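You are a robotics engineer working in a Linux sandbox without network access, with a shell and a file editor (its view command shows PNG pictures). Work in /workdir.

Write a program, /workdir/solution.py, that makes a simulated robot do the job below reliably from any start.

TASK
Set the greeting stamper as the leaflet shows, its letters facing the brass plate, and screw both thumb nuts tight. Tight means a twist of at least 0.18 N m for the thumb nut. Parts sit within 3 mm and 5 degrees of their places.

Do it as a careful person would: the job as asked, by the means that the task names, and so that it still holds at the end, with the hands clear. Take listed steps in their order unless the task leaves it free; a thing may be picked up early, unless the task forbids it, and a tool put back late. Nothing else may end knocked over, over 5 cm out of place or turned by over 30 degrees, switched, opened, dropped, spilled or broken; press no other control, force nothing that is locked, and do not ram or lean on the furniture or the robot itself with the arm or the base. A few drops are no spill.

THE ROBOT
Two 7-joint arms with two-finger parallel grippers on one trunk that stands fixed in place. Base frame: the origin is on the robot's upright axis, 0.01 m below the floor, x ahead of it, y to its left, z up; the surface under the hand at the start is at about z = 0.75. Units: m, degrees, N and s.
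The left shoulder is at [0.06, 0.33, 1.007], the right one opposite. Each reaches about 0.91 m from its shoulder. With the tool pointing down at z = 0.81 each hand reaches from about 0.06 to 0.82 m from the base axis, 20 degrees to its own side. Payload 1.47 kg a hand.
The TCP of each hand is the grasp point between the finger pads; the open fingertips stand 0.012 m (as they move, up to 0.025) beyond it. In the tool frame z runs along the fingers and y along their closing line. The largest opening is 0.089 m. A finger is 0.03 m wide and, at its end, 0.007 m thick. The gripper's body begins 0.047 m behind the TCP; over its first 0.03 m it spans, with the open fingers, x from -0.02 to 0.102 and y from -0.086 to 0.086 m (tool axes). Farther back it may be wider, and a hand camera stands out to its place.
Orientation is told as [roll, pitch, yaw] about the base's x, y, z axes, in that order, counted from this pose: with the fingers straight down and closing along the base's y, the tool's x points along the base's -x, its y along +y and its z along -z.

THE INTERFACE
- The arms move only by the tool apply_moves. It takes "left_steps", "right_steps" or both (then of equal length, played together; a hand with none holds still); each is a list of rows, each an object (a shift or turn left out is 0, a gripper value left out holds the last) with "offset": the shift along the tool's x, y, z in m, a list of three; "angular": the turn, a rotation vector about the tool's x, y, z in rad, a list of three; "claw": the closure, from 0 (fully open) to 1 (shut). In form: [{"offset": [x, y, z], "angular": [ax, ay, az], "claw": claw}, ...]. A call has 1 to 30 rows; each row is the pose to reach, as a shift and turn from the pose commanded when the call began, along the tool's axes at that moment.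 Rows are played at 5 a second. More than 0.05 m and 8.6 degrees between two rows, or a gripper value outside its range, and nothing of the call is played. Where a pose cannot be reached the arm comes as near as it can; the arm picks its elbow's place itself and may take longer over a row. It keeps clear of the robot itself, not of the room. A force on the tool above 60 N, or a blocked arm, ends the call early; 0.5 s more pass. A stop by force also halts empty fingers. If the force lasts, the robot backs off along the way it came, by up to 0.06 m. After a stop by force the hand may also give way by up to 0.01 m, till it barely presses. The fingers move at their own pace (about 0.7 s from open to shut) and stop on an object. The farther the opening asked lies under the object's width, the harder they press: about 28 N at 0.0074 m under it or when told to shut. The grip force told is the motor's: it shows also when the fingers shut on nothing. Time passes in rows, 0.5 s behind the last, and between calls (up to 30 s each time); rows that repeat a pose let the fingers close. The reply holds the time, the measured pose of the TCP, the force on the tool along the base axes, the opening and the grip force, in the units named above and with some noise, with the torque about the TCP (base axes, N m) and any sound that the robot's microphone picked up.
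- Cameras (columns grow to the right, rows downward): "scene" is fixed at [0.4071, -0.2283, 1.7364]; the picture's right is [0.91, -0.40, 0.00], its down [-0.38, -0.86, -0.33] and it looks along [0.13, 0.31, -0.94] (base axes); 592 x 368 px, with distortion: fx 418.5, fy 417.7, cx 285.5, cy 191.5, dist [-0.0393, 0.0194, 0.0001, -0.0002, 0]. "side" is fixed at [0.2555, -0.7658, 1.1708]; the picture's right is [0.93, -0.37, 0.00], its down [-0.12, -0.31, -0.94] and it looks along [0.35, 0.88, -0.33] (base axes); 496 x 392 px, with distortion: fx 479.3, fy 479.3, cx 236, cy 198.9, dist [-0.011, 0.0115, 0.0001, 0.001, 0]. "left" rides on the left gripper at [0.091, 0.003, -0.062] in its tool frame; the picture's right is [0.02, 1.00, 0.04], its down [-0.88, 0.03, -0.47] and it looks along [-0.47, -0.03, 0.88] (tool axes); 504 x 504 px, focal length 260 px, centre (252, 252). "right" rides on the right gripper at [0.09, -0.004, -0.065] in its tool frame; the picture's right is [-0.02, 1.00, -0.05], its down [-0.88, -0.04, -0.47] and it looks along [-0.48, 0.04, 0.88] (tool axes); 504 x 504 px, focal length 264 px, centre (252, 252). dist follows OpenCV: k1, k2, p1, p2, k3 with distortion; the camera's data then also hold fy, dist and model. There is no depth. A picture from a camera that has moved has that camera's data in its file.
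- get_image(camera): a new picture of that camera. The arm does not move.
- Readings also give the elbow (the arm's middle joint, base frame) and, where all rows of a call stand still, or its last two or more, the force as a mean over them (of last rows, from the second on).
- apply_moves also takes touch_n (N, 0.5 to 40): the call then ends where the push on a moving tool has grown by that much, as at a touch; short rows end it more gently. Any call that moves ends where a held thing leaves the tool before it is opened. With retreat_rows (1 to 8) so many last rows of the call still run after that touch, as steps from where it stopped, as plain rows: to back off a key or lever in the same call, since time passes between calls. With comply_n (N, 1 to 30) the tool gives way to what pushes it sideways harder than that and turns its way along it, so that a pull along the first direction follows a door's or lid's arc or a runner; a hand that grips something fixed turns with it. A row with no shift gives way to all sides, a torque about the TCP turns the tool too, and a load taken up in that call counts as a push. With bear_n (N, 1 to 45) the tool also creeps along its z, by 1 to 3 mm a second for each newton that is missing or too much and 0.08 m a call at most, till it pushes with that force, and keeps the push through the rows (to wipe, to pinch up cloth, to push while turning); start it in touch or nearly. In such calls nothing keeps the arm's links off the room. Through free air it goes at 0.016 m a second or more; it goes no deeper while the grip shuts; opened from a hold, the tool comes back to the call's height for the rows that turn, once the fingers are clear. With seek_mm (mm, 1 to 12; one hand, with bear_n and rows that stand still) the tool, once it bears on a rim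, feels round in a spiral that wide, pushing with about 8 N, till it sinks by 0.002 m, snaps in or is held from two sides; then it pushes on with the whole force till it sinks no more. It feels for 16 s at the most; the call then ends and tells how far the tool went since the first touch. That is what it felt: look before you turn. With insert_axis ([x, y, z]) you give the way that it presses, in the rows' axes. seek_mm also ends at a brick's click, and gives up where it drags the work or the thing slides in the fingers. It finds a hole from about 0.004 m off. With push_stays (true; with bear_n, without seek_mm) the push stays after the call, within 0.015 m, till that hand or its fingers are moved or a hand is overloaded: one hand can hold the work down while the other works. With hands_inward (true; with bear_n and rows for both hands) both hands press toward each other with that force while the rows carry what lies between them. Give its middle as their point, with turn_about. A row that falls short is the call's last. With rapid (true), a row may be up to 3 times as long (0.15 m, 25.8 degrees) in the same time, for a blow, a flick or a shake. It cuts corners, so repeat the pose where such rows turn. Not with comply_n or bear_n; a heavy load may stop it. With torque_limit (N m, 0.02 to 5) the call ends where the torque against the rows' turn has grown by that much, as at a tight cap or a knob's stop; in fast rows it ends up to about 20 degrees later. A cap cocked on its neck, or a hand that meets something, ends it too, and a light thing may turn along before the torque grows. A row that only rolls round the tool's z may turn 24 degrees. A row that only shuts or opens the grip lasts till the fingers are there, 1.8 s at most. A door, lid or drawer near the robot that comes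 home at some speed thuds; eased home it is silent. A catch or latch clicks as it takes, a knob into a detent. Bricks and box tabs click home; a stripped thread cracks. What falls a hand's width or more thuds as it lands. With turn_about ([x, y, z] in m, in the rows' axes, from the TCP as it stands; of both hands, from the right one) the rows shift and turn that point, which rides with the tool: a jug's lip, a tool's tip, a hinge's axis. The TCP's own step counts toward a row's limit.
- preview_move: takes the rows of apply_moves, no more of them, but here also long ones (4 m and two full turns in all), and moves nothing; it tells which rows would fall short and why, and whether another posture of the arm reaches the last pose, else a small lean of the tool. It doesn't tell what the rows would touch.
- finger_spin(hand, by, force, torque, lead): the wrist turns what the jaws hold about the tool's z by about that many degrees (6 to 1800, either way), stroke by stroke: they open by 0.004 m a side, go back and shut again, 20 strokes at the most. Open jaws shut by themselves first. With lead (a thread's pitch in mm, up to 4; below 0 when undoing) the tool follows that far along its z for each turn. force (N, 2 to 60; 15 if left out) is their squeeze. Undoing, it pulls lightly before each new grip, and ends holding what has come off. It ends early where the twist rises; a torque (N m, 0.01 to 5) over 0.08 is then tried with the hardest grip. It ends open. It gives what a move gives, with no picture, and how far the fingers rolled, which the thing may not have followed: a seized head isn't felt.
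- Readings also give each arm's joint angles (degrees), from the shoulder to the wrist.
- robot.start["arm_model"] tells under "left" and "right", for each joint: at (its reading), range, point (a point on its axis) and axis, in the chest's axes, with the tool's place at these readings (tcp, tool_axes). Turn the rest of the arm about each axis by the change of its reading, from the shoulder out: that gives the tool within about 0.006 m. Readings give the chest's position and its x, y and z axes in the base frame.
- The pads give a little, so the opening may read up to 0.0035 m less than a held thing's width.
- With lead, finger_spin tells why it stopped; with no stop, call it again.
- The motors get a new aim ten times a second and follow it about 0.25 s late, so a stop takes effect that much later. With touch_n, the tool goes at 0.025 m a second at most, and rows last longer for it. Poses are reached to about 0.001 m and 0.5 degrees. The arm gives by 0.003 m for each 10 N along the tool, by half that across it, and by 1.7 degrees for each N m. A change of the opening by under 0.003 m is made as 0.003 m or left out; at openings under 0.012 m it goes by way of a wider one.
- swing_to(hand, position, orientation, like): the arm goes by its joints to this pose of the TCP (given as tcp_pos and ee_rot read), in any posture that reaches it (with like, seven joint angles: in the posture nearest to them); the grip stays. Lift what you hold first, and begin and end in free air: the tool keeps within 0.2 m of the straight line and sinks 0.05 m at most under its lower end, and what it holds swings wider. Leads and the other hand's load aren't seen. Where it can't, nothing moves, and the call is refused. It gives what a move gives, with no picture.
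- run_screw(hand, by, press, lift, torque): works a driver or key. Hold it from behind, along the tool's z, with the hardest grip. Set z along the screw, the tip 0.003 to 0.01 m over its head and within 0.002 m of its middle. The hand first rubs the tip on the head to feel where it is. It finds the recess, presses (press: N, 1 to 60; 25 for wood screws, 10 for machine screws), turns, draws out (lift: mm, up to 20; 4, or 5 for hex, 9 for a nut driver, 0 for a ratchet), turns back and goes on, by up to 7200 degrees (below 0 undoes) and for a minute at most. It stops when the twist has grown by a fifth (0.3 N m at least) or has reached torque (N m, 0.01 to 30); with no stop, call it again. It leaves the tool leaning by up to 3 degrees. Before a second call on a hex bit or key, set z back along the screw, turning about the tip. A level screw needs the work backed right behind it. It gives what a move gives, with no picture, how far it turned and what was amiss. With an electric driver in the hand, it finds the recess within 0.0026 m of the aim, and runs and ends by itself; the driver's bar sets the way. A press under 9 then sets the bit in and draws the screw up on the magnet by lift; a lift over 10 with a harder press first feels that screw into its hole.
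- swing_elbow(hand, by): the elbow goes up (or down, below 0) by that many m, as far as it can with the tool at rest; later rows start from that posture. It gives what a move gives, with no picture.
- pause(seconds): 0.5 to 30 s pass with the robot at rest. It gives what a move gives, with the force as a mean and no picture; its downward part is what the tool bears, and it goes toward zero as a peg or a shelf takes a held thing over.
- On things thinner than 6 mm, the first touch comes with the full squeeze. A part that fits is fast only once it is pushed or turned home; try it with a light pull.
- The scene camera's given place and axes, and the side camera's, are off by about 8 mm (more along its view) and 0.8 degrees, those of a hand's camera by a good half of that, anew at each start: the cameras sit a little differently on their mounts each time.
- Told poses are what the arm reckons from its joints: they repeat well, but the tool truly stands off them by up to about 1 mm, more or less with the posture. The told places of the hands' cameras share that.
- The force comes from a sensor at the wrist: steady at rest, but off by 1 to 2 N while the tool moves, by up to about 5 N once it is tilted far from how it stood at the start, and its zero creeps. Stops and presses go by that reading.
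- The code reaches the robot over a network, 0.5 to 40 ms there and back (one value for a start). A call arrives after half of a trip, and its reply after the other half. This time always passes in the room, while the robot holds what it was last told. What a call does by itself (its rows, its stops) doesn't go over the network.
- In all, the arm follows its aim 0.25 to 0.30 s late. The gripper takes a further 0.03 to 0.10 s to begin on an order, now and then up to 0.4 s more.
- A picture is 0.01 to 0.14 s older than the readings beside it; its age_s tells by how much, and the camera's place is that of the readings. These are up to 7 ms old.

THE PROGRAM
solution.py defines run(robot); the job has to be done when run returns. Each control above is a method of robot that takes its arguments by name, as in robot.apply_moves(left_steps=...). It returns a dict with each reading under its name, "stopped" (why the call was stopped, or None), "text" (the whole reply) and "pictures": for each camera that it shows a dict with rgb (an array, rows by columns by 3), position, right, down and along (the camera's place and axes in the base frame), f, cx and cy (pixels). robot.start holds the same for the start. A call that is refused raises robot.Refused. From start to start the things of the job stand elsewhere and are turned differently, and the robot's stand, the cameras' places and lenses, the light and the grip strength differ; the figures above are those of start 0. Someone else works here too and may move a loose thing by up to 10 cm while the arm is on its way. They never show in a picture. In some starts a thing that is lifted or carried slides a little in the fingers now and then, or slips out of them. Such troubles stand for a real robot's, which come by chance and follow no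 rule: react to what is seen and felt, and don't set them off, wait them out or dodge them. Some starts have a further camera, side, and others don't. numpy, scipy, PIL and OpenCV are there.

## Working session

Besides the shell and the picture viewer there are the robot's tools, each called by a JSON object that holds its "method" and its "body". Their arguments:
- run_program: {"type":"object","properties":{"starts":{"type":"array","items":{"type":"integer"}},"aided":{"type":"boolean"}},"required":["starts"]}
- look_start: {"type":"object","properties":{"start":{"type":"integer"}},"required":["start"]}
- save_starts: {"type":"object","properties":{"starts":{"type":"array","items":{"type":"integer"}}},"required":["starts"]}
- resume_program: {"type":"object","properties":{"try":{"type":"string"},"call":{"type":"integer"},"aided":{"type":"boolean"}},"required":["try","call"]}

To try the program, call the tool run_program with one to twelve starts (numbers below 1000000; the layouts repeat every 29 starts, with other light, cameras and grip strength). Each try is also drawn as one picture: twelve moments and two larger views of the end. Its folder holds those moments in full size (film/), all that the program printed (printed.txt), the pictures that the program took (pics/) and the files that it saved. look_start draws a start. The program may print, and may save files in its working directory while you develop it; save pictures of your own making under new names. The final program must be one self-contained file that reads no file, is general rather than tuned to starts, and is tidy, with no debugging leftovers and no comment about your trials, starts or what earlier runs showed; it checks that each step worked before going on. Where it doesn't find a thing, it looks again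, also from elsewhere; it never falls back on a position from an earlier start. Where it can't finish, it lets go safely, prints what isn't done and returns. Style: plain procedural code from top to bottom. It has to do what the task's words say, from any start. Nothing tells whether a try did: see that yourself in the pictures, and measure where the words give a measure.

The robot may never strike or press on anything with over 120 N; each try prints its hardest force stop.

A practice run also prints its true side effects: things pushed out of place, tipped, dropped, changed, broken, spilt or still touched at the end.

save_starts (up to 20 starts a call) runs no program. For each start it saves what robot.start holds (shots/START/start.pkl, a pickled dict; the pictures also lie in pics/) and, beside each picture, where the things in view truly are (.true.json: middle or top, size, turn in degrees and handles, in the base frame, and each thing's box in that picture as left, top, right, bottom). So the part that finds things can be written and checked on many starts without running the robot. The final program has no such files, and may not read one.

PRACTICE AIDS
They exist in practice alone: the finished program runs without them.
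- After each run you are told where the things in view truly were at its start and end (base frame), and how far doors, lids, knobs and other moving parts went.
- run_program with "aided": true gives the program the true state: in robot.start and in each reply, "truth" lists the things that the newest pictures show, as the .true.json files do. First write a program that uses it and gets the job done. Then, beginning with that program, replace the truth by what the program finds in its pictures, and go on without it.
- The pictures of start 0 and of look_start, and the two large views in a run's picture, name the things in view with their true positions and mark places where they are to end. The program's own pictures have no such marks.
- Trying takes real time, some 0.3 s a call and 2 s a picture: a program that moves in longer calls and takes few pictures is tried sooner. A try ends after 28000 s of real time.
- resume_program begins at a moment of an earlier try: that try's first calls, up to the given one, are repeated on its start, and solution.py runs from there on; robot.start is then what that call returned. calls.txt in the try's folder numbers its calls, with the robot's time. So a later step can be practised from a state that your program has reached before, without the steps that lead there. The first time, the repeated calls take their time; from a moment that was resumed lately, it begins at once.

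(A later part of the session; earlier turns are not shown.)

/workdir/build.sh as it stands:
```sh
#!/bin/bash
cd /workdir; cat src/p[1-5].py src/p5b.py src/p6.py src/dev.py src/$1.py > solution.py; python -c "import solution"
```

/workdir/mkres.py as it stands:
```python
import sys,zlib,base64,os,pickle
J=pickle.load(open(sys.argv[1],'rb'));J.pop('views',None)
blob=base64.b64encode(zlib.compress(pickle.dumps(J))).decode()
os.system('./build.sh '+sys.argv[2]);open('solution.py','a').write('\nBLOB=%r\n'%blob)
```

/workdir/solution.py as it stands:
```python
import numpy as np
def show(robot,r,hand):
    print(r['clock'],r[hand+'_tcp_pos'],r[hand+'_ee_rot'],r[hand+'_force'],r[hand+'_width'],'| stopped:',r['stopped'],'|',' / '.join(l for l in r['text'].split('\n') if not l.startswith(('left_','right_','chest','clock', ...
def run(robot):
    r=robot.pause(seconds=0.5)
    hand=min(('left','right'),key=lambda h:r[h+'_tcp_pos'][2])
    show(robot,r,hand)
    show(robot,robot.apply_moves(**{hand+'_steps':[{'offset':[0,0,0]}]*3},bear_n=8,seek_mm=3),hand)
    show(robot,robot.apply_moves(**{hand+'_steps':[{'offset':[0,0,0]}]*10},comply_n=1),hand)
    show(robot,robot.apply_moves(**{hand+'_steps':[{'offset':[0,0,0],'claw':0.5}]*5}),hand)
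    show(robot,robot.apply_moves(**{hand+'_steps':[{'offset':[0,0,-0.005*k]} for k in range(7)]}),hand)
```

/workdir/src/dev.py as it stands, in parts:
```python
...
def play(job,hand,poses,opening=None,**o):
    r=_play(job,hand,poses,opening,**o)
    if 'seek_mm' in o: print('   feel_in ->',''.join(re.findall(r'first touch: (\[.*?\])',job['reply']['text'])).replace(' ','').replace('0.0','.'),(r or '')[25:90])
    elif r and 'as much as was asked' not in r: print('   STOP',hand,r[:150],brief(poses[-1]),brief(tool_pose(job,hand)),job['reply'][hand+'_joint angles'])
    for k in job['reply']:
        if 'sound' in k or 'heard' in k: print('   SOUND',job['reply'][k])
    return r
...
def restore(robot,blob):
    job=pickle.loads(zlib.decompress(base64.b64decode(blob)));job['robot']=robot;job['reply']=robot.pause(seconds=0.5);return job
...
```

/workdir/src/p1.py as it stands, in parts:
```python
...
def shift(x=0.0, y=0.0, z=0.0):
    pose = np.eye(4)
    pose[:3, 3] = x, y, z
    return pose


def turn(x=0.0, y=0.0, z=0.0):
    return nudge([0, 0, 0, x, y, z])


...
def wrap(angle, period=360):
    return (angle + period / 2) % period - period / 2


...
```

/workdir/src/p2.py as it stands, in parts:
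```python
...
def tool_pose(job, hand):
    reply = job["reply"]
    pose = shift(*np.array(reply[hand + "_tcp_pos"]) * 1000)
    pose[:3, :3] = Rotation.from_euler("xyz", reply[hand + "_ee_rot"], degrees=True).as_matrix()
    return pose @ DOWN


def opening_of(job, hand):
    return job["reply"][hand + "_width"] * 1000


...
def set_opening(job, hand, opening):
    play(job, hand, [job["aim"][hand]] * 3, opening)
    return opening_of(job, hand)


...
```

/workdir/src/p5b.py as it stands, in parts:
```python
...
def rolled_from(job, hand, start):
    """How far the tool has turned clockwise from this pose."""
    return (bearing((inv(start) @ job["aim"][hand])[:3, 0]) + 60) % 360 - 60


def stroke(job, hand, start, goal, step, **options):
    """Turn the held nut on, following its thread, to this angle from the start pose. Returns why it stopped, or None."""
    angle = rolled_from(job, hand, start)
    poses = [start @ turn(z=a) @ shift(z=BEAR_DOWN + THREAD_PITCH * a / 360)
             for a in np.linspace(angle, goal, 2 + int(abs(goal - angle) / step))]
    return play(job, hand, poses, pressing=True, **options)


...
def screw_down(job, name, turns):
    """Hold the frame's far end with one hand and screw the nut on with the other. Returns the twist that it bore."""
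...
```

```bash
cd /workdir && cat > src/x7.py <<'E'
def yaw(job,hand):
    T=job['robot'].get_image(camera=hand).get('truth',[]);p=tool_pose(job,hand)[:3,3]/1000
    T=[t for t in T if t['name']=='thumb nut' and abs(t['centre'][1]-p[1])<.02]
    return T[0]['yaw'] if T else 999
def spin_nut(job,hand,name,turns):
    start=job['aim'][hand]
    set_opening(job,hand,40)
    play(job,hand,[start@turn(z=a) for a in np.linspace(0,120,9)])
    job['reply']=job['robot'].pause(seconds=1);idle=job['reply'][hand+'_moment'][2];y0=yaw(job,hand);print('#',hand,'idle',idle,y0)
    set_opening(job,hand,14)
    for seq in (range(115,9,-5),range(15,181,5)):
        s='#'
        for a in seq:
            stroke(job,hand,start,a,5.5);s+=' %d:%.0f(%.0f,%.1f)'%(a-120,100*(job['reply'][hand+'_moment'][2]-idle),wrap(y0-yaw(job,hand)),opening_of(job,hand)%10)
        print(s)
    return 0
def run(robot):
    job=restore(robot,BLOB)
    for n in NUTS[::-1]: screw_down(job,n,3)
E
python mkres.py runs/035_start16/end.pkl x7
```

```text
(no output)
```

{"method": "resume_program", "body": {"try": "035_start16", "call": 769, "aided": true}}

```text
start 16: the program ran to its end; ended at 1550 s after 289 calls; force stops 0; side effects: none; picture: runs/037_start16/film.png
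truly, at the start (base frame, m): stamper frame middle [0.59, 0.154, 0.763], turned 112.0 degrees; red type block middle [0.682, 0.414, 0.753], turned -14.0 degrees; orange type block middle [0.457, 0.053, 0.743], turned 13.0 degrees; green type block middle [0.518, 0.138, 0.753], turned 155.0 degrees; purple type block middle [0.528, -0.186, 0.753], turned 11.0 degrees; blue type block middle [0.572, 0.421, 0.753], turned -41.0 degrees; stamper cover middle [0.684, 0.212, 0.766], turned 93.0 degrees; thumb nut middle [0.755, -0.017, 0.744], turned 52.0 degrees; thumb nut middle [0.628, -0.126, 0.744], turned -10.0 degrees; stamper parts board middle [0.645, 0.158, 0.735], turned -90.0 degrees
truly, at the end (base frame, m): stamper frame middle [0.599, -0.001, 0.763], turned 91.0 degrees; red type block middle [0.599, -0.05, 0.755], turned 91.0 degrees; orange type block middle [0.599, -0.025, 0.755], turned 91.0 degrees; green type block middle [0.599, -0.001, 0.755], turned 91.0 degrees; purple type block middle [0.599, 0.023, 0.755], turned 91.0 degrees; blue type block middle [0.598, 0.048, 0.755], turned 91.0 degrees; stamper cover middle [0.599, -0.001, 0.799], turned 91.0 degrees; thumb nut middle [0.598, 0.078, 0.787], turned -62.0 degrees; thumb nut middle [0.6, -0.08, 0.787], turned -80.0 degrees; stamper parts board middle [0.645, 0.158, 0.735], turned -90.0 degrees; stamper leaflet middle [0.91, 0.125, 0.865], turned -89.0 degrees
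0.7 v0.1,-0.2 y-65.1>[-0.3, 0.0, 0.3]
1357  pick left second nut -> True  (second nut <0.5 0.1 30.1 v-0.0,0.0 y-155.7>) w26.3
# left idle 0.02 -65.0
# -5:-17(0,6.3) -10:-14(-1,6.3) -15:-8(-1,5.9) -20:-10(-1,5.9) -25:-20(-1,5.9) -30:-19(-1,6.3) -35:-13(-1,6.3) -40:-16(-1,5.9) -45:-21(-2,5.9) -50:-17(-2,6.3) -55:-16(-2,6.3) -60:-12(-2,6.3) -65:-11(-2,5.9) -70:-15(-2,5.9) -75:-16(-2,6.3) -80:-13(-2,6.3) -85:-14(-2,5.9) -90:-22(-2,5.9) -95:-24(-2,6.3) -100:-12(-2,6.3) -105:-12(-2,6.3) -110:-10(-2,5.9)
# -105:23(-2,6.3) -100:18(-2,6.3) -95:6(-2,6.3) -90:5(-2,5.9) -85:22(-2,5.9) -80:18(-2,6.3) -75:15(-2,6.3) -70:11(-2,5.9) -65:21(-2,5.9) -60:24(-2,6.3) -55:17(-2,6.3) -50:9(-2,6.3) -45:10(-2,5.9) -40:22(-2,5.9) -35:20(-2,6.3) -30:12(-2,6.3) -25:12(-2,5.9) -20:21(-2,5.9) -15:24(-2,6.3) -10:18(-2,6.3) -5:11(-2,6.3) 0:4(-2,5.9) 5:13(-2,5.9) 10:18(-2,6.3) 15:16(-2,6.3) 20:11(-2,5.9) 25:23(-2,5.9) 30:26(-2,5.9) 35:17(-2,6.3) 40:5(-2,6.3) 45:10(-2,5.9) 50:18(-2,5.9) 55:21(-2,6.3) 60:13(-2,6.3)
1437 screw_down second nut 3 -> 0  
1447   fit_part (view3) frame -> (<599.1 -0.9 738.5 ^0.0,-0.0 y90.8> 0.91)  
1452   creep left <597.7 92.4 770.0 v-45.0,-0.6 y90.8> -> 0.12  <597.8 92.3 770.0 v-44.9,-0.5 y90.8>[-1.0, -0.3, 0.0]
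1454  pick left frame -> True  (frame <43.7 -0.0 87.9 v-0.0,-45.0 y0.0>) w46.8
1459   fit_part (view4) first nut -> (<599.3 -80.1 780.9 ^0.0,0.0 y90.8> 0.83)  
1464   creep right <599.3 -80.1 810.8 v0.0,0.0 y-145.2> -> 0.77  <598.7 -79.6 810.6 v-0.0,-0.3 y-145.1>[1.2, 0.4, 0.6]
1466  pick right first nut -> True  (first nut <0.1 0.1 30.2 v-0.0,0.0 y124.0>) w26.3
# right idle -0.01 -79.0
# -5:-7(-4,5.9) -10:-11(-9,5.9) -15:-10(-14,5.9) -20:-10(-19,5.9) -25:-7(-24,5.9) -30:-4(-30,6.3) -35:-10(-35,6.3) -40:-4(-39,6.3) -45:-8(-44,6.3) -50:-4(-50,6.3) -55:-8(-54,6.3) -60:-7(-59,6.3) -65:-8(-64,6.3) -70:-6(-70,6.3) -75:-3(-74,6.3) -80:-4(-79,6.3) -85:-3(-84,6.3) -90:-4(-89,6.3) -95:-6(-94,6.3) -100:-4(-99,6.3) -105:-1(-104,6.3) -110:-4(-109,6.3)
# -105:5(-105,6.3) -100:6(-100,6.3) -95:8(-95,6.3) -90:7(-90,6.3) -85:6(-85,6.3) -80:6(-80,6.3) -75:7(-75,5.9) -70:7(-70,5.9) -65:7(-65,5.9) -60:7(-60,5.9) -55:8(-55,5.9) -50:10(-52,5.9) -45:7(-47,5.9) -40:6(-42,5.9) -35:9(-37,5.9) -30:8(-33,5.9) -25:7(-27,5.9) -20:9(-23,5.9) -15:9(-18,5.9) -10:9(-13,5.9) -5:10(-8,5.9) 0:10(-3,5.9) 5:20(1,5.9) 10:28(1,5.9) 15:21(1,6.3) 20:12(1,6.3) 25:7(1,5.9) 30:16(1,5.9) 35:22(1,6.3) 40:17(1,6.3) 45:13(1,6.3) 50:20(1,5.9) 55:25(1,5.9) 60:22(1,6.3)
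1550 screw_down first nut 3 -> 0
```

```bash
cd /workdir && python - <<'E'
s=open('src/x7.py').read()
a=s.index('def spin_nut');b=s.index('def run(')
s=s[:a]+'''def spin_nut(job,hand,name,turns):
    start=job['aim'][hand]
    y0=yaw(job,hand);s='# '+hand
    for lim in (-.10,-.14,-.18,-.22,-.26,-.30,.2,.25,.3,.35,.4,.45,-.10,-.14,-.18,-.22,-.26,-.30):
        set_opening(job,hand,40)
        play(job,hand,[start@turn(z=a) for a in np.linspace(rolled_from(job,hand,start),60,9)])
        set_opening(job,hand,14);job['reply']=job['robot'].pause(seconds=1);m0=job['reply'][hand+'_moment'][2]
        r=stroke(job,hand,start,60+(8 if lim<0 else 60)*np.sign(lim),.5 if lim<0 else 3,torque_limit=abs(lim))
        s+=' %.2f:%s@%.0f(%.0f|%.0f,%.0f)'%(lim,'STOP' if r else 'no',rolled_from(job,hand,start)-60,wrap(y0-yaw(job,hand)),100*m0,100*job['reply'][hand+'_moment'][2])
    print(s)
    return 0
'''+s[b:]
open('src/x7.py','w').write(s)
E
python mkres.py runs/035_start16/end.pkl x7
```

```text
(no output)
```

{"method": "resume_program", "body": {"try": "035_start16", "call": 769, "aided": true}}

```text
start 16: the program ran to its end; ended at 1844 s after 270 calls; force stops 0; side effects: none; picture: runs/038_start16/film.png
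truly, at the start (base frame, m): stamper frame middle [0.59, 0.154, 0.763], turned 112.0 degrees; red type block middle [0.682, 0.414, 0.753], turned -14.0 degrees; orange type block middle [0.457, 0.053, 0.743], turned 13.0 degrees; green type block middle [0.518, 0.138, 0.753], turned 155.0 degrees; purple type block middle [0.528, -0.186, 0.753], turned 11.0 degrees; blue type block middle [0.572, 0.421, 0.753], turned -41.0 degrees; stamper cover middle [0.684, 0.212, 0.766], turned 93.0 degrees; thumb nut middle [0.755, -0.017, 0.744], turned 52.0 degrees; thumb nut middle [0.628, -0.126, 0.744], turned -10.0 degrees; stamper parts board middle [0.645, 0.158, 0.735], turned -90.0 degrees
truly, at the end (base frame, m): stamper frame middle [0.6, -0.001, 0.763], turned 91.0 degrees; red type block middle [0.6, -0.05, 0.755], turned 91.0 degrees; orange type block middle [0.6, -0.026, 0.755], turned 91.0 degrees; green type block middle [0.6, -0.001, 0.755], turned 91.0 degrees; purple type block middle [0.599, 0.023, 0.755], turned 91.0 degrees; blue type block middle [0.599, 0.048, 0.755], turned 91.0 degrees; stamper cover middle [0.6, -0.002, 0.799], turned 91.0 degrees; thumb nut middle [0.599, 0.078, 0.787], turned -61.0 degrees; thumb nut middle [0.6, -0.08, 0.787], turned -42.0 degrees; stamper parts board middle [0.645, 0.158, 0.735], turned -90.0 degrees; stamper leaflet middle [0.91, 0.125, 0.865], turned -89.0 degrees
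9.2 v0.0,-0.0 y-117.2> <598.5 77.6 810.4 v0.1,-0.3 y-120.5> [7.6, 35.9, 21.0, 96.2, -16.0, 50.7, 94.6]
   STOP left stopped in row 18 (left hand): the torque grew by the amount asked; the commanded pose is now the measured one <598.4 78.1 809.2 v0.0,-0.0 y-117.2> <598.8 77.7 810.2 v0.3,-0.1 y-118.3> [8.4, 36.0, 20.2, 95.8, -15.5, 51.0, 96.6]
# left -0.10:STOP@-5(-1|10,-1) -0.14:STOP@-5(-1|12,1) -0.18:no@-8(-1|8,-10) -0.22:no@-8(-1|13,-13) -0.26:no@-8(-2|0,-12) -0.30:no@-8(-2|7,-14) 0.20:STOP@22(-2|0,-7) 0.25:STOP@22(-2|6,-7) 0.30:no@60(-2|0,11) 0.35:no@60(-1|11,10) 0.40:no@60(-1|9,11) 0.45:no@60(-1|11,11) -0.10:STOP@-5(-2|12,16) -0.14:STOP@-7(-2|-1,-5) -0.18:no@-8(-2|1,-12) -0.22:no@-8(-3|9,-12) -0.26:no@-8(-3|6,-13) -0.30:no@-8(-3|-2,-9)
1586 screw_down second nut 3 -> 0  
1595   fit_part (view3) frame -> (<599.2 -1.3 738.5 ^-0.0,-0.0 y90.8> 0.91)  
1600   creep left <598.0 92.0 770.0 v-45.0,-0.6 y90.8> -> 0.69  <598.5 92.4 770.1 v-44.8,-0.3 y90.5>[-0.6, -0.3, 0.4]
1602  pick left frame -> True  (frame <44.2 0.2 88.5 v-0.0,-45.0 y0.0>) w46.8
1607   fit_part (view4) first nut -> (<599.3 -80.4 780.9 ^0.0,-0.0 y90.8> 0.84)  
1612   creep right <599.3 -80.4 810.8 v0.0,-0.0 y-145.2> -> 0.13  <599.4 -80.4 810.9 v-0.2,-0.1 y-145.2>[1.3, 0.2, 0.7]
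1614  pick right first nut -> True  (first nut <0.3 -0.0 29.9 v-0.0,0.0 y124.0>) w26.3
   STOP right stopped in row 4 (right hand): the torque grew by the amount asked; the commanded pose is now the measured one <599.3 -80.4 809.2 v-0.0,-0.0 y162.8> <599.6 -80.8 810.9 v0.0,0.1 y155.1> [22.3, 34.0, 2.9, 96.3, -2.0, 49.7, 50.9]
   STOP right stopped in row 19 (right hand): the torque grew by the amount asked; the commanded pose is now the measured one <599.3 -80.4 809.0 v-0.0,-0.0 y94.8> <599.2 -80.2 810.2 v-0.1,0.1 y106.7> [30.5, 34.3, -6.7, 96.3, 4.9, 49.9, 95.1]
   STOP right stopped in row 5 (right hand): the torque grew by the amount asked; the commanded pose is now the measured one <599.3 -80.4 809.2 v-0.0,-0.0 y162.8> <599.4 -80.6 810.9 v-0.0,0.1 y155.4> [23.9, 34.1, 1.0, 96.2, -0.7, 49.8, 49.8]
# right -0.10:STOP@-0(0|-4,1) -0.14:no@-8(-8|3,-6) -0.18:no@-8(-14|3,-3) -0.22:no@-8(-22|3,-3) -0.26:no@-8(-29|3,-4) -0.30:no@-8(-36|4,-2) 0.20:STOP@48(-1|0,-5) 0.25:no@60(1|-2,10) 0.30:no@60(1|-3,12) 0.35:no@60(1|2,13) 0.40:no@60(1|-3,7) 0.45:no@60(1|-2,11) -0.10:STOP@-1(0|-5,7) -0.14:no@-8(-7|-3,-6) -0.18:no@-8(-15|1,-7) -0.22:no@-8(-23|1,-4) -0.26:no@-8(-29|3,-5) -0.30:no@-8(-37|-1,-4)
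1844 screw_down first nut 3 -> 0
```

```bash
cd /workdir; python - <<'E'
s=open('src/x7.py').read()
a=s.index('def spin_nut')
s=s[:a]+'''POS={}
def spin_nut(job,hand,name,amounts):
    start=job['aim'][hand]
    y=yaw(job,hand);POS.setdefault(name,0)
    for amount in amounts:
        a0=0 if amount>0 else -amount
        set_opening(job,hand,40)
        play(job,hand,[start@turn(z=a) for a in np.linspace(rolled_from(job,hand,start),a0,9)])
        job['reply']=job['robot'].pause(seconds=1);idle=job['reply'][hand+'_moment'][2]
        set_opening(job,hand,14);s='# %s %d:'%(hand,amount);p0=POS[name]
        for a in np.arange(1,abs(amount)//15+1)*15*np.sign(amount):
            stroke(job,hand,start,a0+a,5.5);y1=yaw(job,hand);POS[name]+=wrap(y-y1);y=y1
            s+=' %.0f(%.0f)'%(100*(job['reply'][hand+'_moment'][2]-idle),POS[name])
        print(s);d=shift(z=-(POS[name]-p0)/360);start=d@start;job['fitted'][name]=d@job['fitted'][name]
    return 0
def run(robot):
    job=restore(robot,BLOB)
    screw_down(job,NUTS[0],[-150]*4)
    screw_down(job,NUTS[1],[150,-150,-150,150,150,60,-150,-150,-150])
    screw_down(job,NUTS[0],[150]*5)
    screw_down(job,NUTS[1],[150]*4)
'''
open('src/x7.py','w').write(s)
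E
python mkres.py runs/035_start16/end.pkl x7
```

```text
(no output)
```

{"method": "resume_program", "body": {"try": "035_start16", "call": 769, "aided": true}}

```text
start 16: the program ran to its end; ended at 1968 s after 627 calls; force stops 0; side effects: none; picture: runs/039_start16/film.png
truly, at the start (base frame, m): stamper frame middle [0.59, 0.154, 0.763], turned 112.0 degrees; red type block middle [0.682, 0.414, 0.753], turned -14.0 degrees; orange type block middle [0.457, 0.053, 0.743], turned 13.0 degrees; green type block middle [0.518, 0.138, 0.753], turned 155.0 degrees; purple type block middle [0.528, -0.186, 0.753], turned 11.0 degrees; blue type block middle [0.572, 0.421, 0.753], turned -41.0 degrees; stamper cover middle [0.684, 0.212, 0.766], turned 93.0 degrees; thumb nut middle [0.755, -0.017, 0.744], turned 52.0 degrees; thumb nut middle [0.628, -0.126, 0.744], turned -10.0 degrees; stamper parts board middle [0.645, 0.158, 0.735], turned -90.0 degrees
truly, at the end (base frame, m): stamper frame middle [0.6, -0.001, 0.763], turned 91.0 degrees; red type block middle [0.6, -0.05, 0.755], turned 91.0 degrees; orange type block middle [0.6, -0.026, 0.755], turned 91.0 degrees; green type block middle [0.6, -0.001, 0.755], turned 91.0 degrees; purple type block middle [0.599, 0.023, 0.755], turned 91.0 degrees; blue type block middle [0.599, 0.048, 0.755], turned 91.0 degrees; stamper cover middle [0.6, -0.002, 0.799], turned 91.0 degrees; thumb nut middle [0.598, 0.078, 0.787], turned -9.0 degrees; thumb nut middle [0.601, -0.08, 0.787], turned -80.0 degrees; stamper parts board middle [0.645, 0.159, 0.735], turned -90.0 degrees; stamper leaflet middle [0.91, 0.125, 0.865], turned -89.0 degrees; painted t-shirt middle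 [0.597, 0.729, 0.764], its own corners (two of the hem, then the upper outer ends) [[0.677, 0.734, 0.734], [0.604, 0.725, 0.733], [0.548, 0.827, 0.733], [0.653, 0.652, 0.733]], the middle of its top edge [0.514, 0.751, 0.737], 20% lying open
: 1(-105) 1(-90) 1(-75) 2(-60) 2(-45) 3(-30) 6(-17) 13(-6) 15(3) 15(5)
# left 60: 12(6) 11(8) 12(9) 9(10)
# left -150: -7(8) -11(0) -6(-15) -3(-30) 1(-45) -3(-60) -1(-75) -2(-90) -2(-105) -2(-120)
# left -150: -2(-135) -2(-150) -2(-165) -1(-180) -3(-195) 0(-210) -2(-225) -2(-240) -1(-255) -2(-270)
# left -150: 0(-285) -2(-300) -2(-315) -2(-330) 0(-345) -1(-360) 0(-375) 0(-389) -2(-405) 0(-419)
1683 screw_down second nut (150 -150 -150 150 150 60 -150) -> 0  
1692   fit_part (view5) frame -> (<599.7 -0.6 738.6 ^-0.0,0.0 y91.0> 0.89)  
1698   creep left <598.1 92.6 770.1 v-45.0,-0.8 y91.0> -> 0.46  <598.0 92.8 770.5 v-45.0,-0.6 y90.9>[-0.6, -0.2, 0.3]
1699  pick left frame -> True  (frame <43.4 -0.3 88.7 v-0.0,-45.0 y0.0>) w46.8
1704   fit_part (view6) first nut -> (<599.8 -80.0 782.7 ^0.0,-0.0 y91.0> 0.84)  
1710   creep right <599.8 -80.0 812.6 v0.0,-0.0 y-145.2> -> 0.51  <599.6 -79.5 812.5 v-0.2,-0.1 y-144.9>[1.6, 0.5, 0.9]
1711  pick right first nut -> True  (first nut <-0.1 -0.1 29.9 v-0.0,0.0 y123.9>) w25.9
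# right 150: 0(-584) 0(-569) -2(-554) 0(-539) 0(-524) 1(-509) 0(-494) 1(-479) 0(-465) 0(-450)
# right 150: 1(-435) 1(-420) 0(-405) 1(-390) 1(-375) 1(-360) 1(-345) 1(-330) 1(-315) 2(-300)
# right 150: 0(-285) -1(-270) 0(-255) -1(-240) 0(-225) 0(-210) -1(-195) 0(-180) -1(-165) 0(-150)
# right 150: 1(-135) 1(-120) 0(-105) 0(-90) 1(-75) 1(-60) 2(-45) 1(-30) 1(-15) 0(-1)
# right 150: 14(0) 14(0) 21(0) 16(0) 13(0) 21(0) 12(0) 11(0) 21(0) 16(0)
1835 screw_down first nut (150 150 150 150 150) -> 0  
1845   fit_part (view7) frame -> (<598.6 -1.6 738.5 ^0.0,0.0 y91.0> 0.88)  
1850   creep right <600.1 -94.9 770.0 v45.0,0.8 y-89.0> -> 0.88  <600.2 -94.2 769.4 v44.9,1.0 y-89.0>[1.8, 0.9, 0.0]
1852  pick right frame -> True  (frame <42.9 -0.1 88.4 v0.0,-45.0 y180.0>) w46.8
1861   fit_part (view8) second nut -> (<598.4 78.1 782.0 ^0.0,0.0 y91.0> 0.84)  
1866   creep left <598.4 78.1 811.9 v0.0,0.0 y-65.2> -> 0.40  <598.5 78.1 811.5 v-0.0,0.0 y-65.2>[-0.9, -0.4, 1.0]
1868  pick left second nut -> True  (second nut <-0.3 -0.1 29.8 v-0.0,0.0 y-156.1>) w25.9
# left 150: 1(-404) 0(-389) 1(-374) 0(-359) 1(-344) 2(-329) 1(-314) 1(-299) 2(-284) 0(-269)
# left 150: 0(-254) 1(-239) 1(-224) 0(-209) 0(-194) -1(-179) 0(-164) 1(-149) -1(-134) 0(-119)
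# left 150: 2(-104) 3(-89) 9(-76) 21(-66) 11(-60) 22(-59) 6(-58) 17(-58) 16(-58) 9(-57)
# left 150: 9(-57) 19(-57) 20(-57) 6(-57) 14(-56) 19(-56) 12(-56) 14(-56) 21(-55) 10(-55)
1968 screw_down second nut (150 150 150 150) -> 0
```

```bash
cd /workdir && grep "^#" runs/039_start16/printed.txt
```

```text
# right -150: -5(-15) -9(-30) -7(-45) -6(-60) -9(-75) -5(-90) -3(-105) -5(-119) -3(-134) -6(-149)
# right -150: -6(-164) -3(-179) -6(-194) -3(-209) -1(-224) -2(-239) 0(-254) -2(-269) -3(-284) -2(-299)
# right -150: -3(-314) -3(-329) -2(-344) -2(-359) -3(-374) -2(-389) -2(-404) -2(-418) -2(-434) -2(-448)
# right -150: -1(-464) -1(-478) -1(-494) -1(-508) -2(-523) -2(-539) -1(-553) 0(-569) -1(-584) -1(-599)
# left 150: 19(5) 24(13) 11(13) 11(14) 22(14) 10(15) 15(15) 23(16) 6(16) 19(16)
# left -150: -21(15) -15(0) -4(-15) -2(-30) -1(-45) -2(-60) -2(-75) -2(-90) -2(-105) -1(-120)
# left -150: 0(-135) -1(-150) -1(-165) 1(-180) 1(-195) 0(-210) -1(-225) -1(-240) 1(-255) 1(-270)
# left 150: -1(-255) 3(-240) 1(-225) 2(-210) 2(-195) 1(-180) 3(-165) 2(-150) 1(-135) 2(-120)
# left 150: 1(-105) 1(-90) 1(-75) 2(-60) 2(-45) 3(-30) 6(-17) 13(-6) 15(3) 15(5)
# left 60: 12(6) 11(8) 12(9) 9(10)
# left -150: -7(8) -11(0) -6(-15) -3(-30) 1(-45) -3(-60) -1(-75) -2(-90) -2(-105) -2(-120)
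# left -150: -2(-135) -2(-150) -2(-165) -1(-180) -3(-195) 0(-210) -2(-225) -2(-240) -1(-255) -2(-270)
# left -150: 0(-285) -2(-300) -2(-315) -2(-330) 0(-345) -1(-360) 0(-375) 0(-389) -2(-405) 0(-419)
# right 150: 0(-584) 0(-569) -2(-554) 0(-539) 0(-524) 1(-509) 0(-494) 1(-479) 0(-465) 0(-450)
# right 150: 1(-435) 1(-420) 0(-405) 1(-390) 1(-375) 1(-360) 1(-345) 1(-330) 1(-315) 2(-300)
# right 150: 0(-285) -1(-270) 0(-255) -1(-240) 0(-225) 0(-210) -1(-195) 0(-180) -1(-165) 0(-150)
# right 150: 1(-135) 1(-120) 0(-105) 0(-90) 1(-75) 1(-60) 2(-45) 1(-30) 1(-15) 0(-1)
# right 150: 14(0) 14(0) 21(0) 16(0) 13(0) 21(0) 12(0) 11(0) 21(0) 16(0)
# left 150: 1(-404) 0(-389) 1(-374) 0(-359) 1(-344) 2(-329) 1(-314) 1(-299) 2(-284) 0(-269)
# left 150: 0(-254) 1(-239) 1(-224) 0(-209) 0(-194) -1(-179) 0(-164) 1(-149) -1(-134) 0(-119)
# left 150: 2(-104) 3(-89) 9(-76) 21(-66) 11(-60) 22(-59) 6(-58) 17(-58) 16(-58) 9(-57)
# left 150: 9(-57) 19(-57) 20(-57) 6(-57) 14(-56) 19(-56) 12(-56) 14(-56) 21(-55) 10(-55)
```

```bash
cd /workdir && wc -l src/*.py && cat build.sh
```

```text
    54 src/dev.py
   279 src/p1.py
   158 src/p2.py
   203 src/p3.py
   576 src/p4.py
   318 src/p5.py
    82 src/p5b.py
   250 src/p6.py
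    10 src/x1.py
    18 src/x2.py
    24 src/x3.py
    24 src/x4.py
    45 src/x5.py
    25 src/x7.py
  2066 total
#!/bin/bash
cd /workdir; cat src/p[1-5].py src/p5b.py src/p6.py src/dev.py src/$1.py > solution.py; python -c "import solution"
```

```bash
cd /workdir && cat src/p5b.py src/p6.py
```

```text
# ---------------------------------------------------------------- turning the nuts
# Twists are in N m. The frame is so light that it would turn along, so the other hand holds it.

THREAD_PITCH = 1.0
STROKE, SHORT_STROKE = 150, 14
BEAR_DOWN = 1.5
SNUG, TIGHT, TIGHTEN_TO = 0.12, 0.18, 0.28


def rolled_from(job, hand, start):
    """How far the tool has turned clockwise from this pose."""
    return (bearing((inv(start) @ job["aim"][hand])[:3, 0]) + 60) % 360 - 60


def stroke(job, hand, start, goal, step, **options):
    """Turn the held nut on, following its thread, to this angle from the start pose. Returns why it stopped, or None."""
    angle = rolled_from(job, hand, start)
    poses = [start @ turn(z=a) @ shift(z=BEAR_DOWN + THREAD_PITCH * a / 360)
             for a in np.linspace(angle, goal, 2 + int(abs(goal - angle) / step))]
    return play(job, hand, poses, pressing=True, **options)


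def start_thread(job, hand):
    """Give a nut that was just set on its stud a first twist, so that it stays on."""
    start = job["aim"][hand]
    room = 150 + SIDE[hand] * (posture(job, hand, start)[3] - 180)
    stroke(job, hand, start, min(STROKE, room), 19, torque_limit=TIGHT)
    play(job, hand, [job["aim"][hand] @ shift(z=-BEAR_DOWN)])


def wind_back(job, hand, start):
    """Let go of the nut, roll back to the start pose and grip again. Returns the twist read with nothing held."""
    play(job, hand, [job["aim"][hand] @ shift(z=-BEAR_DOWN)] * 2, job["grip_width"] + 2 * FINGER_GAP)
    play(job, hand, [start @ turn(z=a) for a in np.linspace(rolled_from(job, hand, start), 0, 9)] + [start] * 2)
    idle = job["reply"][hand + "_moment"][2]
    set_opening(job, hand, job["grip_width"] - 12)
    return idle


def turns_left(job, name):
    """How many turns the nut still stands above the level cover."""
    return (job["fitted"][name][2, 3] - NUT_SEAT * job["scale"]) / THREAD_PITCH


def spin_nut(job, hand, name, turns):
    """Screw the held nut on until it is tight, by so many turns at the most. Returns the greatest twist that it bore.

    Near the cover it goes on in short strokes, until the twist is ample or grows no more because the pads slip.
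    """
    start, remaining, twists, finished = job["aim"][hand], 360 * turns, [0.0], False
    while not finished and remaining > SHORT_STROKE:
        idle, goal = wind_back(job, hand, start), min(STROKE, remaining)
        if max(twists[-5:]) < SNUG and turns_left(job, name) > 0.9:
            stroke(job, hand, start, goal - SHORT_STROKE, 19, torque_limit=TIGHT)
        while not finished and rolled_from(job, hand, start) < goal - SHORT_STROKE / 2:
            blocked = stroke(job, hand, start, rolled_from(job, hand, start) + SHORT_STROKE, 5.5)
            twists.append(job["reply"][hand + "_moment"][2] - idle)
            slipping = max(twists) >= TIGHT and np.argmax(twists) < len(twists) - 20
            finished = blocked or slipping or twists[-1] >= TIGHTEN_TO or not still_held(job, hand)
        angle = rolled_from(job, hand, start)
        sinking = shift(z=-THREAD_PITCH * np.clip(turns_left(job, name), 0, angle / 360))
        start, job["fitted"][name], remaining = sinking @ start, sinking @ job["fitted"][name], remaining - goal
    return max(twists)


def screw_down(job, name, turns):
    """Hold the frame's far end with one hand and screw the nut on with the other. Returns the twist that it bore."""
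    hand, twist = nearer_hand(job, job["parts"][name][:3, 3]), 0.0
    _, grip, width = frame_grip(job, 180 * (job["fitted"][name][0, 3] > 0), 76, 45)
    if not pick(job, OTHER[hand], "frame", grip, width):
        confirm_frame(job)
        return twist
    pose, (_, grip, width) = job["parts"][name], grips_for(job, name)[0]
    tool = upright_tool(job, hand, apply(pose, grip[:3, 3]) + UP, WOUND_BACK[hand])
    if pick(job, hand, name, inv(pose) @ tool, width):
        twist = spin_nut(job, hand, name, turns)
        let_go(job, hand)
    park(job, hand)
    let_go(job, OTHER[hand])
    return twist


# ---------------------------------------------------------------- the job

def begin(robot):
    start = robot.start
    job = {"robot": robot, "reply": start, "scale": 1.0, "board_top": 750.0, "parts": {}, "fitted": {}, "held": {},
           "grey": {hand: np.full(3, 115.0) for hand in SIDE}, "finger_sights": {}, "told_camera": {}, "shoulder": {},
           "examined": set(), "tried": {}, "twists": dict.fromkeys(NUTS, 0.0)}
    job["aim"] = {hand: tool_pose(job, hand) for hand in SIDE}
    for hand in SIDE:
        picture = robot.get_image(camera=hand)["pictures"][hand]
        job["told_camera"][hand] = inv(job["aim"][hand]) @ told_camera(picture)
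        job["shoulder"][hand] = 1000 * (np.array(start["chest position"]) + start["arm_model"][hand]["point"][0])
    job["camera"] = dict(job["told_camera"])
    update_furniture(job)
    return job


def study_table(job):
    """Calibrate the cameras and find the board, the frame, the leaflet and, roughly, the loose parts."""
    views = []
    for hand in SIDE:
        park(job, hand)
        seen = survey(job, hand)
        set_opening(job, hand, 0)
        shut = take_view(job, hand)
        set_opening(job, hand, FULL_OPENING)
        if not calibrate_on_fingers(job, hand, seen + [shut]):
            return False
        views += seen
    if not find_board(job, views):
        return False
    job["parts"], job["scale"] = {}, 1.0
    for rough in likely_poses(job, views, "frame")[:4]:
        pose, scale, quality = size_up_frame(job, views, rough)
        if quality > 0.6:
            job["parts"]["frame"], job["scale"], job["board_top"] = pose, scale, pose[2, 3]
            break
    if "frame" not in job["parts"] or not find_board(job, views) or not find_leaflet(job, views):
        return False
    update_furniture(job)
    note_loose_parts(job, views)
    return True


def study_frame(job):
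    """Look all round the frame with each hand that reaches it, to refine the cameras' seats and the parts' scale."""
    middle = middle_of(job, "frame", job["parts"]["frame"])
    pose = None
    for hand in sorted(SIDE, key=lambda hand: hand == nearer_hand(job, middle)):
        for views in views_around(job, middle, 100, [hand]):
            pose = calibrate_on_frame(job, hand, views, job["parts"]["frame"]) if len(views) == 3 else None
    if pose is not None:
        job["parts"]["frame"], job["board_top"] = pose, pose[2, 3]
        update_furniture(job)
    return pose is not None


def find_plate(job):
    """Tell on which long side of the frame the brass plate is, and turn the frame's axes to match."""
    pose = job["parts"]["frame"]
    views = [view for side in (-1, 1) for view in view_facing(job, pose[:3, 3], side * pose[:3, 1], 85)]
    if len(views) < 2 or not refit_frame(job, views):
        return False
    poses = [job["parts"]["frame"] @ turn(z=yaw) for yaw in (0, 180)]
    scores = [plate_score(job, views, pose) for pose in poses]
    put(job, "frame", poses[np.argmax(scores)])
    return np.ptp(scores) > 0.08


def confirm_frame(job):
    """Make sure of the frame's pose, seeking it anew if it has been moved."""
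    frame = job["parts"]["frame"]
    views = view_facing(job, frame[:3, 3], -frame[:3, 1], 130)
    return refit_frame(job, views, 10) or (locate(job, "frame") and find_plate(job))


def stretch_to(job, frame):
    """How far from the nearer shoulder the farthest of the frame's pockets and studs lies."""
    seats = apply(frame, [(x * job["scale"], 0, 0) for x in POCKETS + STUDS])
    return np.min([norm((seats - job["shoulder"][hand])[:, :2], axis=1) for hand in SIDE], 0).max()


def slide_frame(job, target):
    """Grip the frame's base and slide it to the target, or part of the way. True if it is found there afterwards."""
    frame = job["parts"]["frame"]
    grips = [frame_grip(job, *way) for way in itertools.product((0, 180), range(-76, 77, 38), range(-45, 46, 15))]
    options = sorted(free_grips(job, "frame", frame, grips), key=lambda option: option[0])
    solids = other_solids(job, "frame", *job["fitted"]) + job["furniture"]
    way, swing = (target - frame)[:3, 3], bearing((inv(frame) @ target)[:3, 0])
    count = 2 + int(max(norm(way) / 3, abs(swing) / 2))
    route = [shift(*way * t) @ frame @ turn(z=swing * t) for t in np.linspace(0, 1, count)]
    for length, (_, hand, grip, width) in itertools.product((count, count // 2 + 1, count // 4 + 1), options):
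        if all(room_for(job, hand, pose @ grip, width, solids) for pose in route[length - 1::-4]):
            if pick(job, hand, "frame", grip, width):
                lifted = shift(z=1) @ job["aim"][hand] @ inv(frame @ grip)
                poses = [lifted @ pose @ grip for pose in route[:length]]
                play(job, hand, poses + [shift(z=-1) @ poses[-1]], touch_n=15)
                let_go(job, hand)
            break
    return confirm_frame(job)


def shift_frame(job, away_from=None):
    """Slide the frame along a free way to where it is in easy reach, and away from a part if one is named."""
    frame = job["parts"]["frame"]
    outline = surface_points(solids_of(job, "frame", frame)[:1], 9)
    solids = other_solids(job, "frame", *job["fitted"])
    shunned = solids_of(job, away_from, job["parts"][away_from]) if away_from else []
    ways = sorted(trial_grid((160, 160, 0), (8, 8, 1)), key=lambda way: (
        norm(way) + 3 * max(stretch_to(job, shift(*way) @ frame), 688) - 4 * clearance(outline + way, shunned)))
    for way in ways:
        if (board_margin(job, outline + way).min() > 0
                and all(clearance(outline + way * t, solids) > 12 * t for t in (1, 0.6, 0.3))):
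            return slide_frame(job, shift(*way) @ frame)
    return False


def draw_nearer(job):
    """Bring the frame to where the hands can work upright all over it."""
    for _ in range(4):
        if stretch_to(job, job["parts"]["frame"]) < 702 or not shift_frame(job):
            return


def make_room(job, name):
    """Move the nearest part that can be moved away from one that no hand can get at."""
    outline = surface_points(solids_of(job, name, job["parts"][name]), 9)
    gaps = {other: clearance(outline, solids_of(job, other, pose)) for other, pose in job["parts"].items()
            if other != name and other not in job["fitted"]}
    for other in sorted((other for other in gaps if gaps[other] < 35), key=gaps.get):
        if other == "frame":
            if confirm_frame(job) and shift_frame(job, name):
                return
        elif locate(job, other):
            plan = choose_grip(job, other, np.eye(4), straight=False)
            if plan:
                job["examined"].discard(other)
                if pick(job, plan[0], other, *plan[1:]):
                    rise(job, plan[0], 25)
                    set_aside(job, plan[0], np.eye(4))
                locate(job, other)
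                return


def centre_frame(job):
    """Slide the frame to lie crosswise before the robot, so that each hand has one end to itself."""
    for _ in range(5):
        frame = job["parts"]["frame"]
        places = [shift(x, 0, frame[2, 3]) @ turn(z=np.copysign(90, frame[1, 0])) for x in range(600, 700, 5)]
        target = max(places, key=lambda pose: min(board_margin(job, apply(pose, [(-100, 0, 0), (100, 0, 0)])).min(), 50))
        distance, angle = apart(frame, target)
        if distance < 20 and angle < 10:
            return True
        if not slide_frame(job, target):
            return False
    return False


def read_order(job):
    for hand, pose in leaflet_viewpoints(job):
        for view in look_from(job, hand, pose):
            order = read_leaflet(job, view)
            if order:
                return order
    return None


def fit_in(job, name, seat):
    """Bring a part to its seat, regrasping on the way as need be. True once it is seen there."""
    rim = FRAME_TOP + BLOCK_SEAT if name in BLOCKS else STUD_TOP
    for _ in range(20):
        if name not in job["examined"] and not locate(job, name):
            return False
        if is_seated(job, name, seat):
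            return True
        job["examined"].discard(name)
        draw_nearer(job)
        plan = choose_grip(job, name, seat)
        if plan is None:
            make_room(job, name)
        if plan is None or not pick(job, plan[0], name, *plan[1:]):
            continue
        hand = plan[0]
        if rise(job, hand, 25) or not insert(job, hand, seat, rim * job["scale"] - seat[2, 3]):
            set_aside(job, hand, seat)
            continue
        if name in NUTS:
            start_thread(job, hand)
        let_go(job, hand)
        if is_seated(job, name, seat, [hand]):
            return True
        confirm_frame(job)
    return False


def tighten_nuts(job):
    """Tighten the nuts in turn until both hold. One alone would tip the cover up, so the first stops short at first."""
    for _ in range(4):
        if turns_left(job, NUTS[0]) > 1.3 and centre_frame(job):
            screw_down(job, NUTS[0], turns_left(job, NUTS[0]) - 0.8)
            is_seated(job, NUTS[0], job["fitted"][NUTS[0]])
    for count, name in enumerate(NUTS[::-1] * 4):
        if (count < 3 or job["twists"][name] < TIGHT + 0.02) and centre_frame(job):
            job["twists"][name] = max(job["twists"][name], screw_down(job, name, max(turns_left(job, name), 0) + 3))
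    return min(job["twists"].values()) >= TIGHT


def assemble(job):
    """Do the job step by step. Returns what could not be done, or None."""
    if not any(study_table(job) and study_frame(job) and find_plate(job) for _ in range(3)):
        return "the frame and its brass plate were not found"
    order = read_order(job)
    if not order:
        return "the leaflet could not be read"
    for name in sorted(set(job["parts"]) - {"frame"}, key=lambda name: job["parts"][name][1, 3]):
        locate(job, name)
    seats = [(x, 0, BLOCK_SEAT) for x in POCKETS] + [(0, 0, COVER_SEAT)]
    for name, seat in zip(order + ["cover"], seats):
        if not fit_in(job, name, shift(*np.array(seat) * job["scale"])):
            return f"the {name} is not in its place"
    nuts = sorted(NUTS, key=lambda name: job["parts"].get(name, DOWN)[1, 3] * job["parts"]["frame"][1, 0])
    for name, x in zip(nuts, STUDS):
        if not fit_in(job, name, shift(x * job["scale"], 0, THREAD_START * job["scale"])):
            return f"the {name} is not on its stud"
    if not tighten_nuts(job):
        return "the nuts are not both tight"
    for name in NUTS:
        if not is_seated(job, name, job["fitted"][name]) or turns_left(job, name) > 2:
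            return f"the {name} was not seen to sit on the cover"
    return None


def run(robot):
    job = begin(robot)
    try:
        undone = assemble(job)
    except robot.Refused as refusal:
        undone = f"a move was refused ({refusal})"
    for hand in sorted(SIDE, key=lambda hand: held_by(job, hand) == "frame"):
        if held_by(job, hand) in ("frame", *job["fitted"]):
            let_go(job, hand)
        elif held_by(job, hand):
            set_aside(job, hand, np.eye(4))
        park(job, hand)
    if undone:
        print(f"Not done: {undone}. In place: {', '.join(job['fitted']) or 'nothing'}.")
    else:
        print("The stamper is set. The nuts bore {:.2f} and {:.2f} N m.".format(*job["twists"].values()))
```

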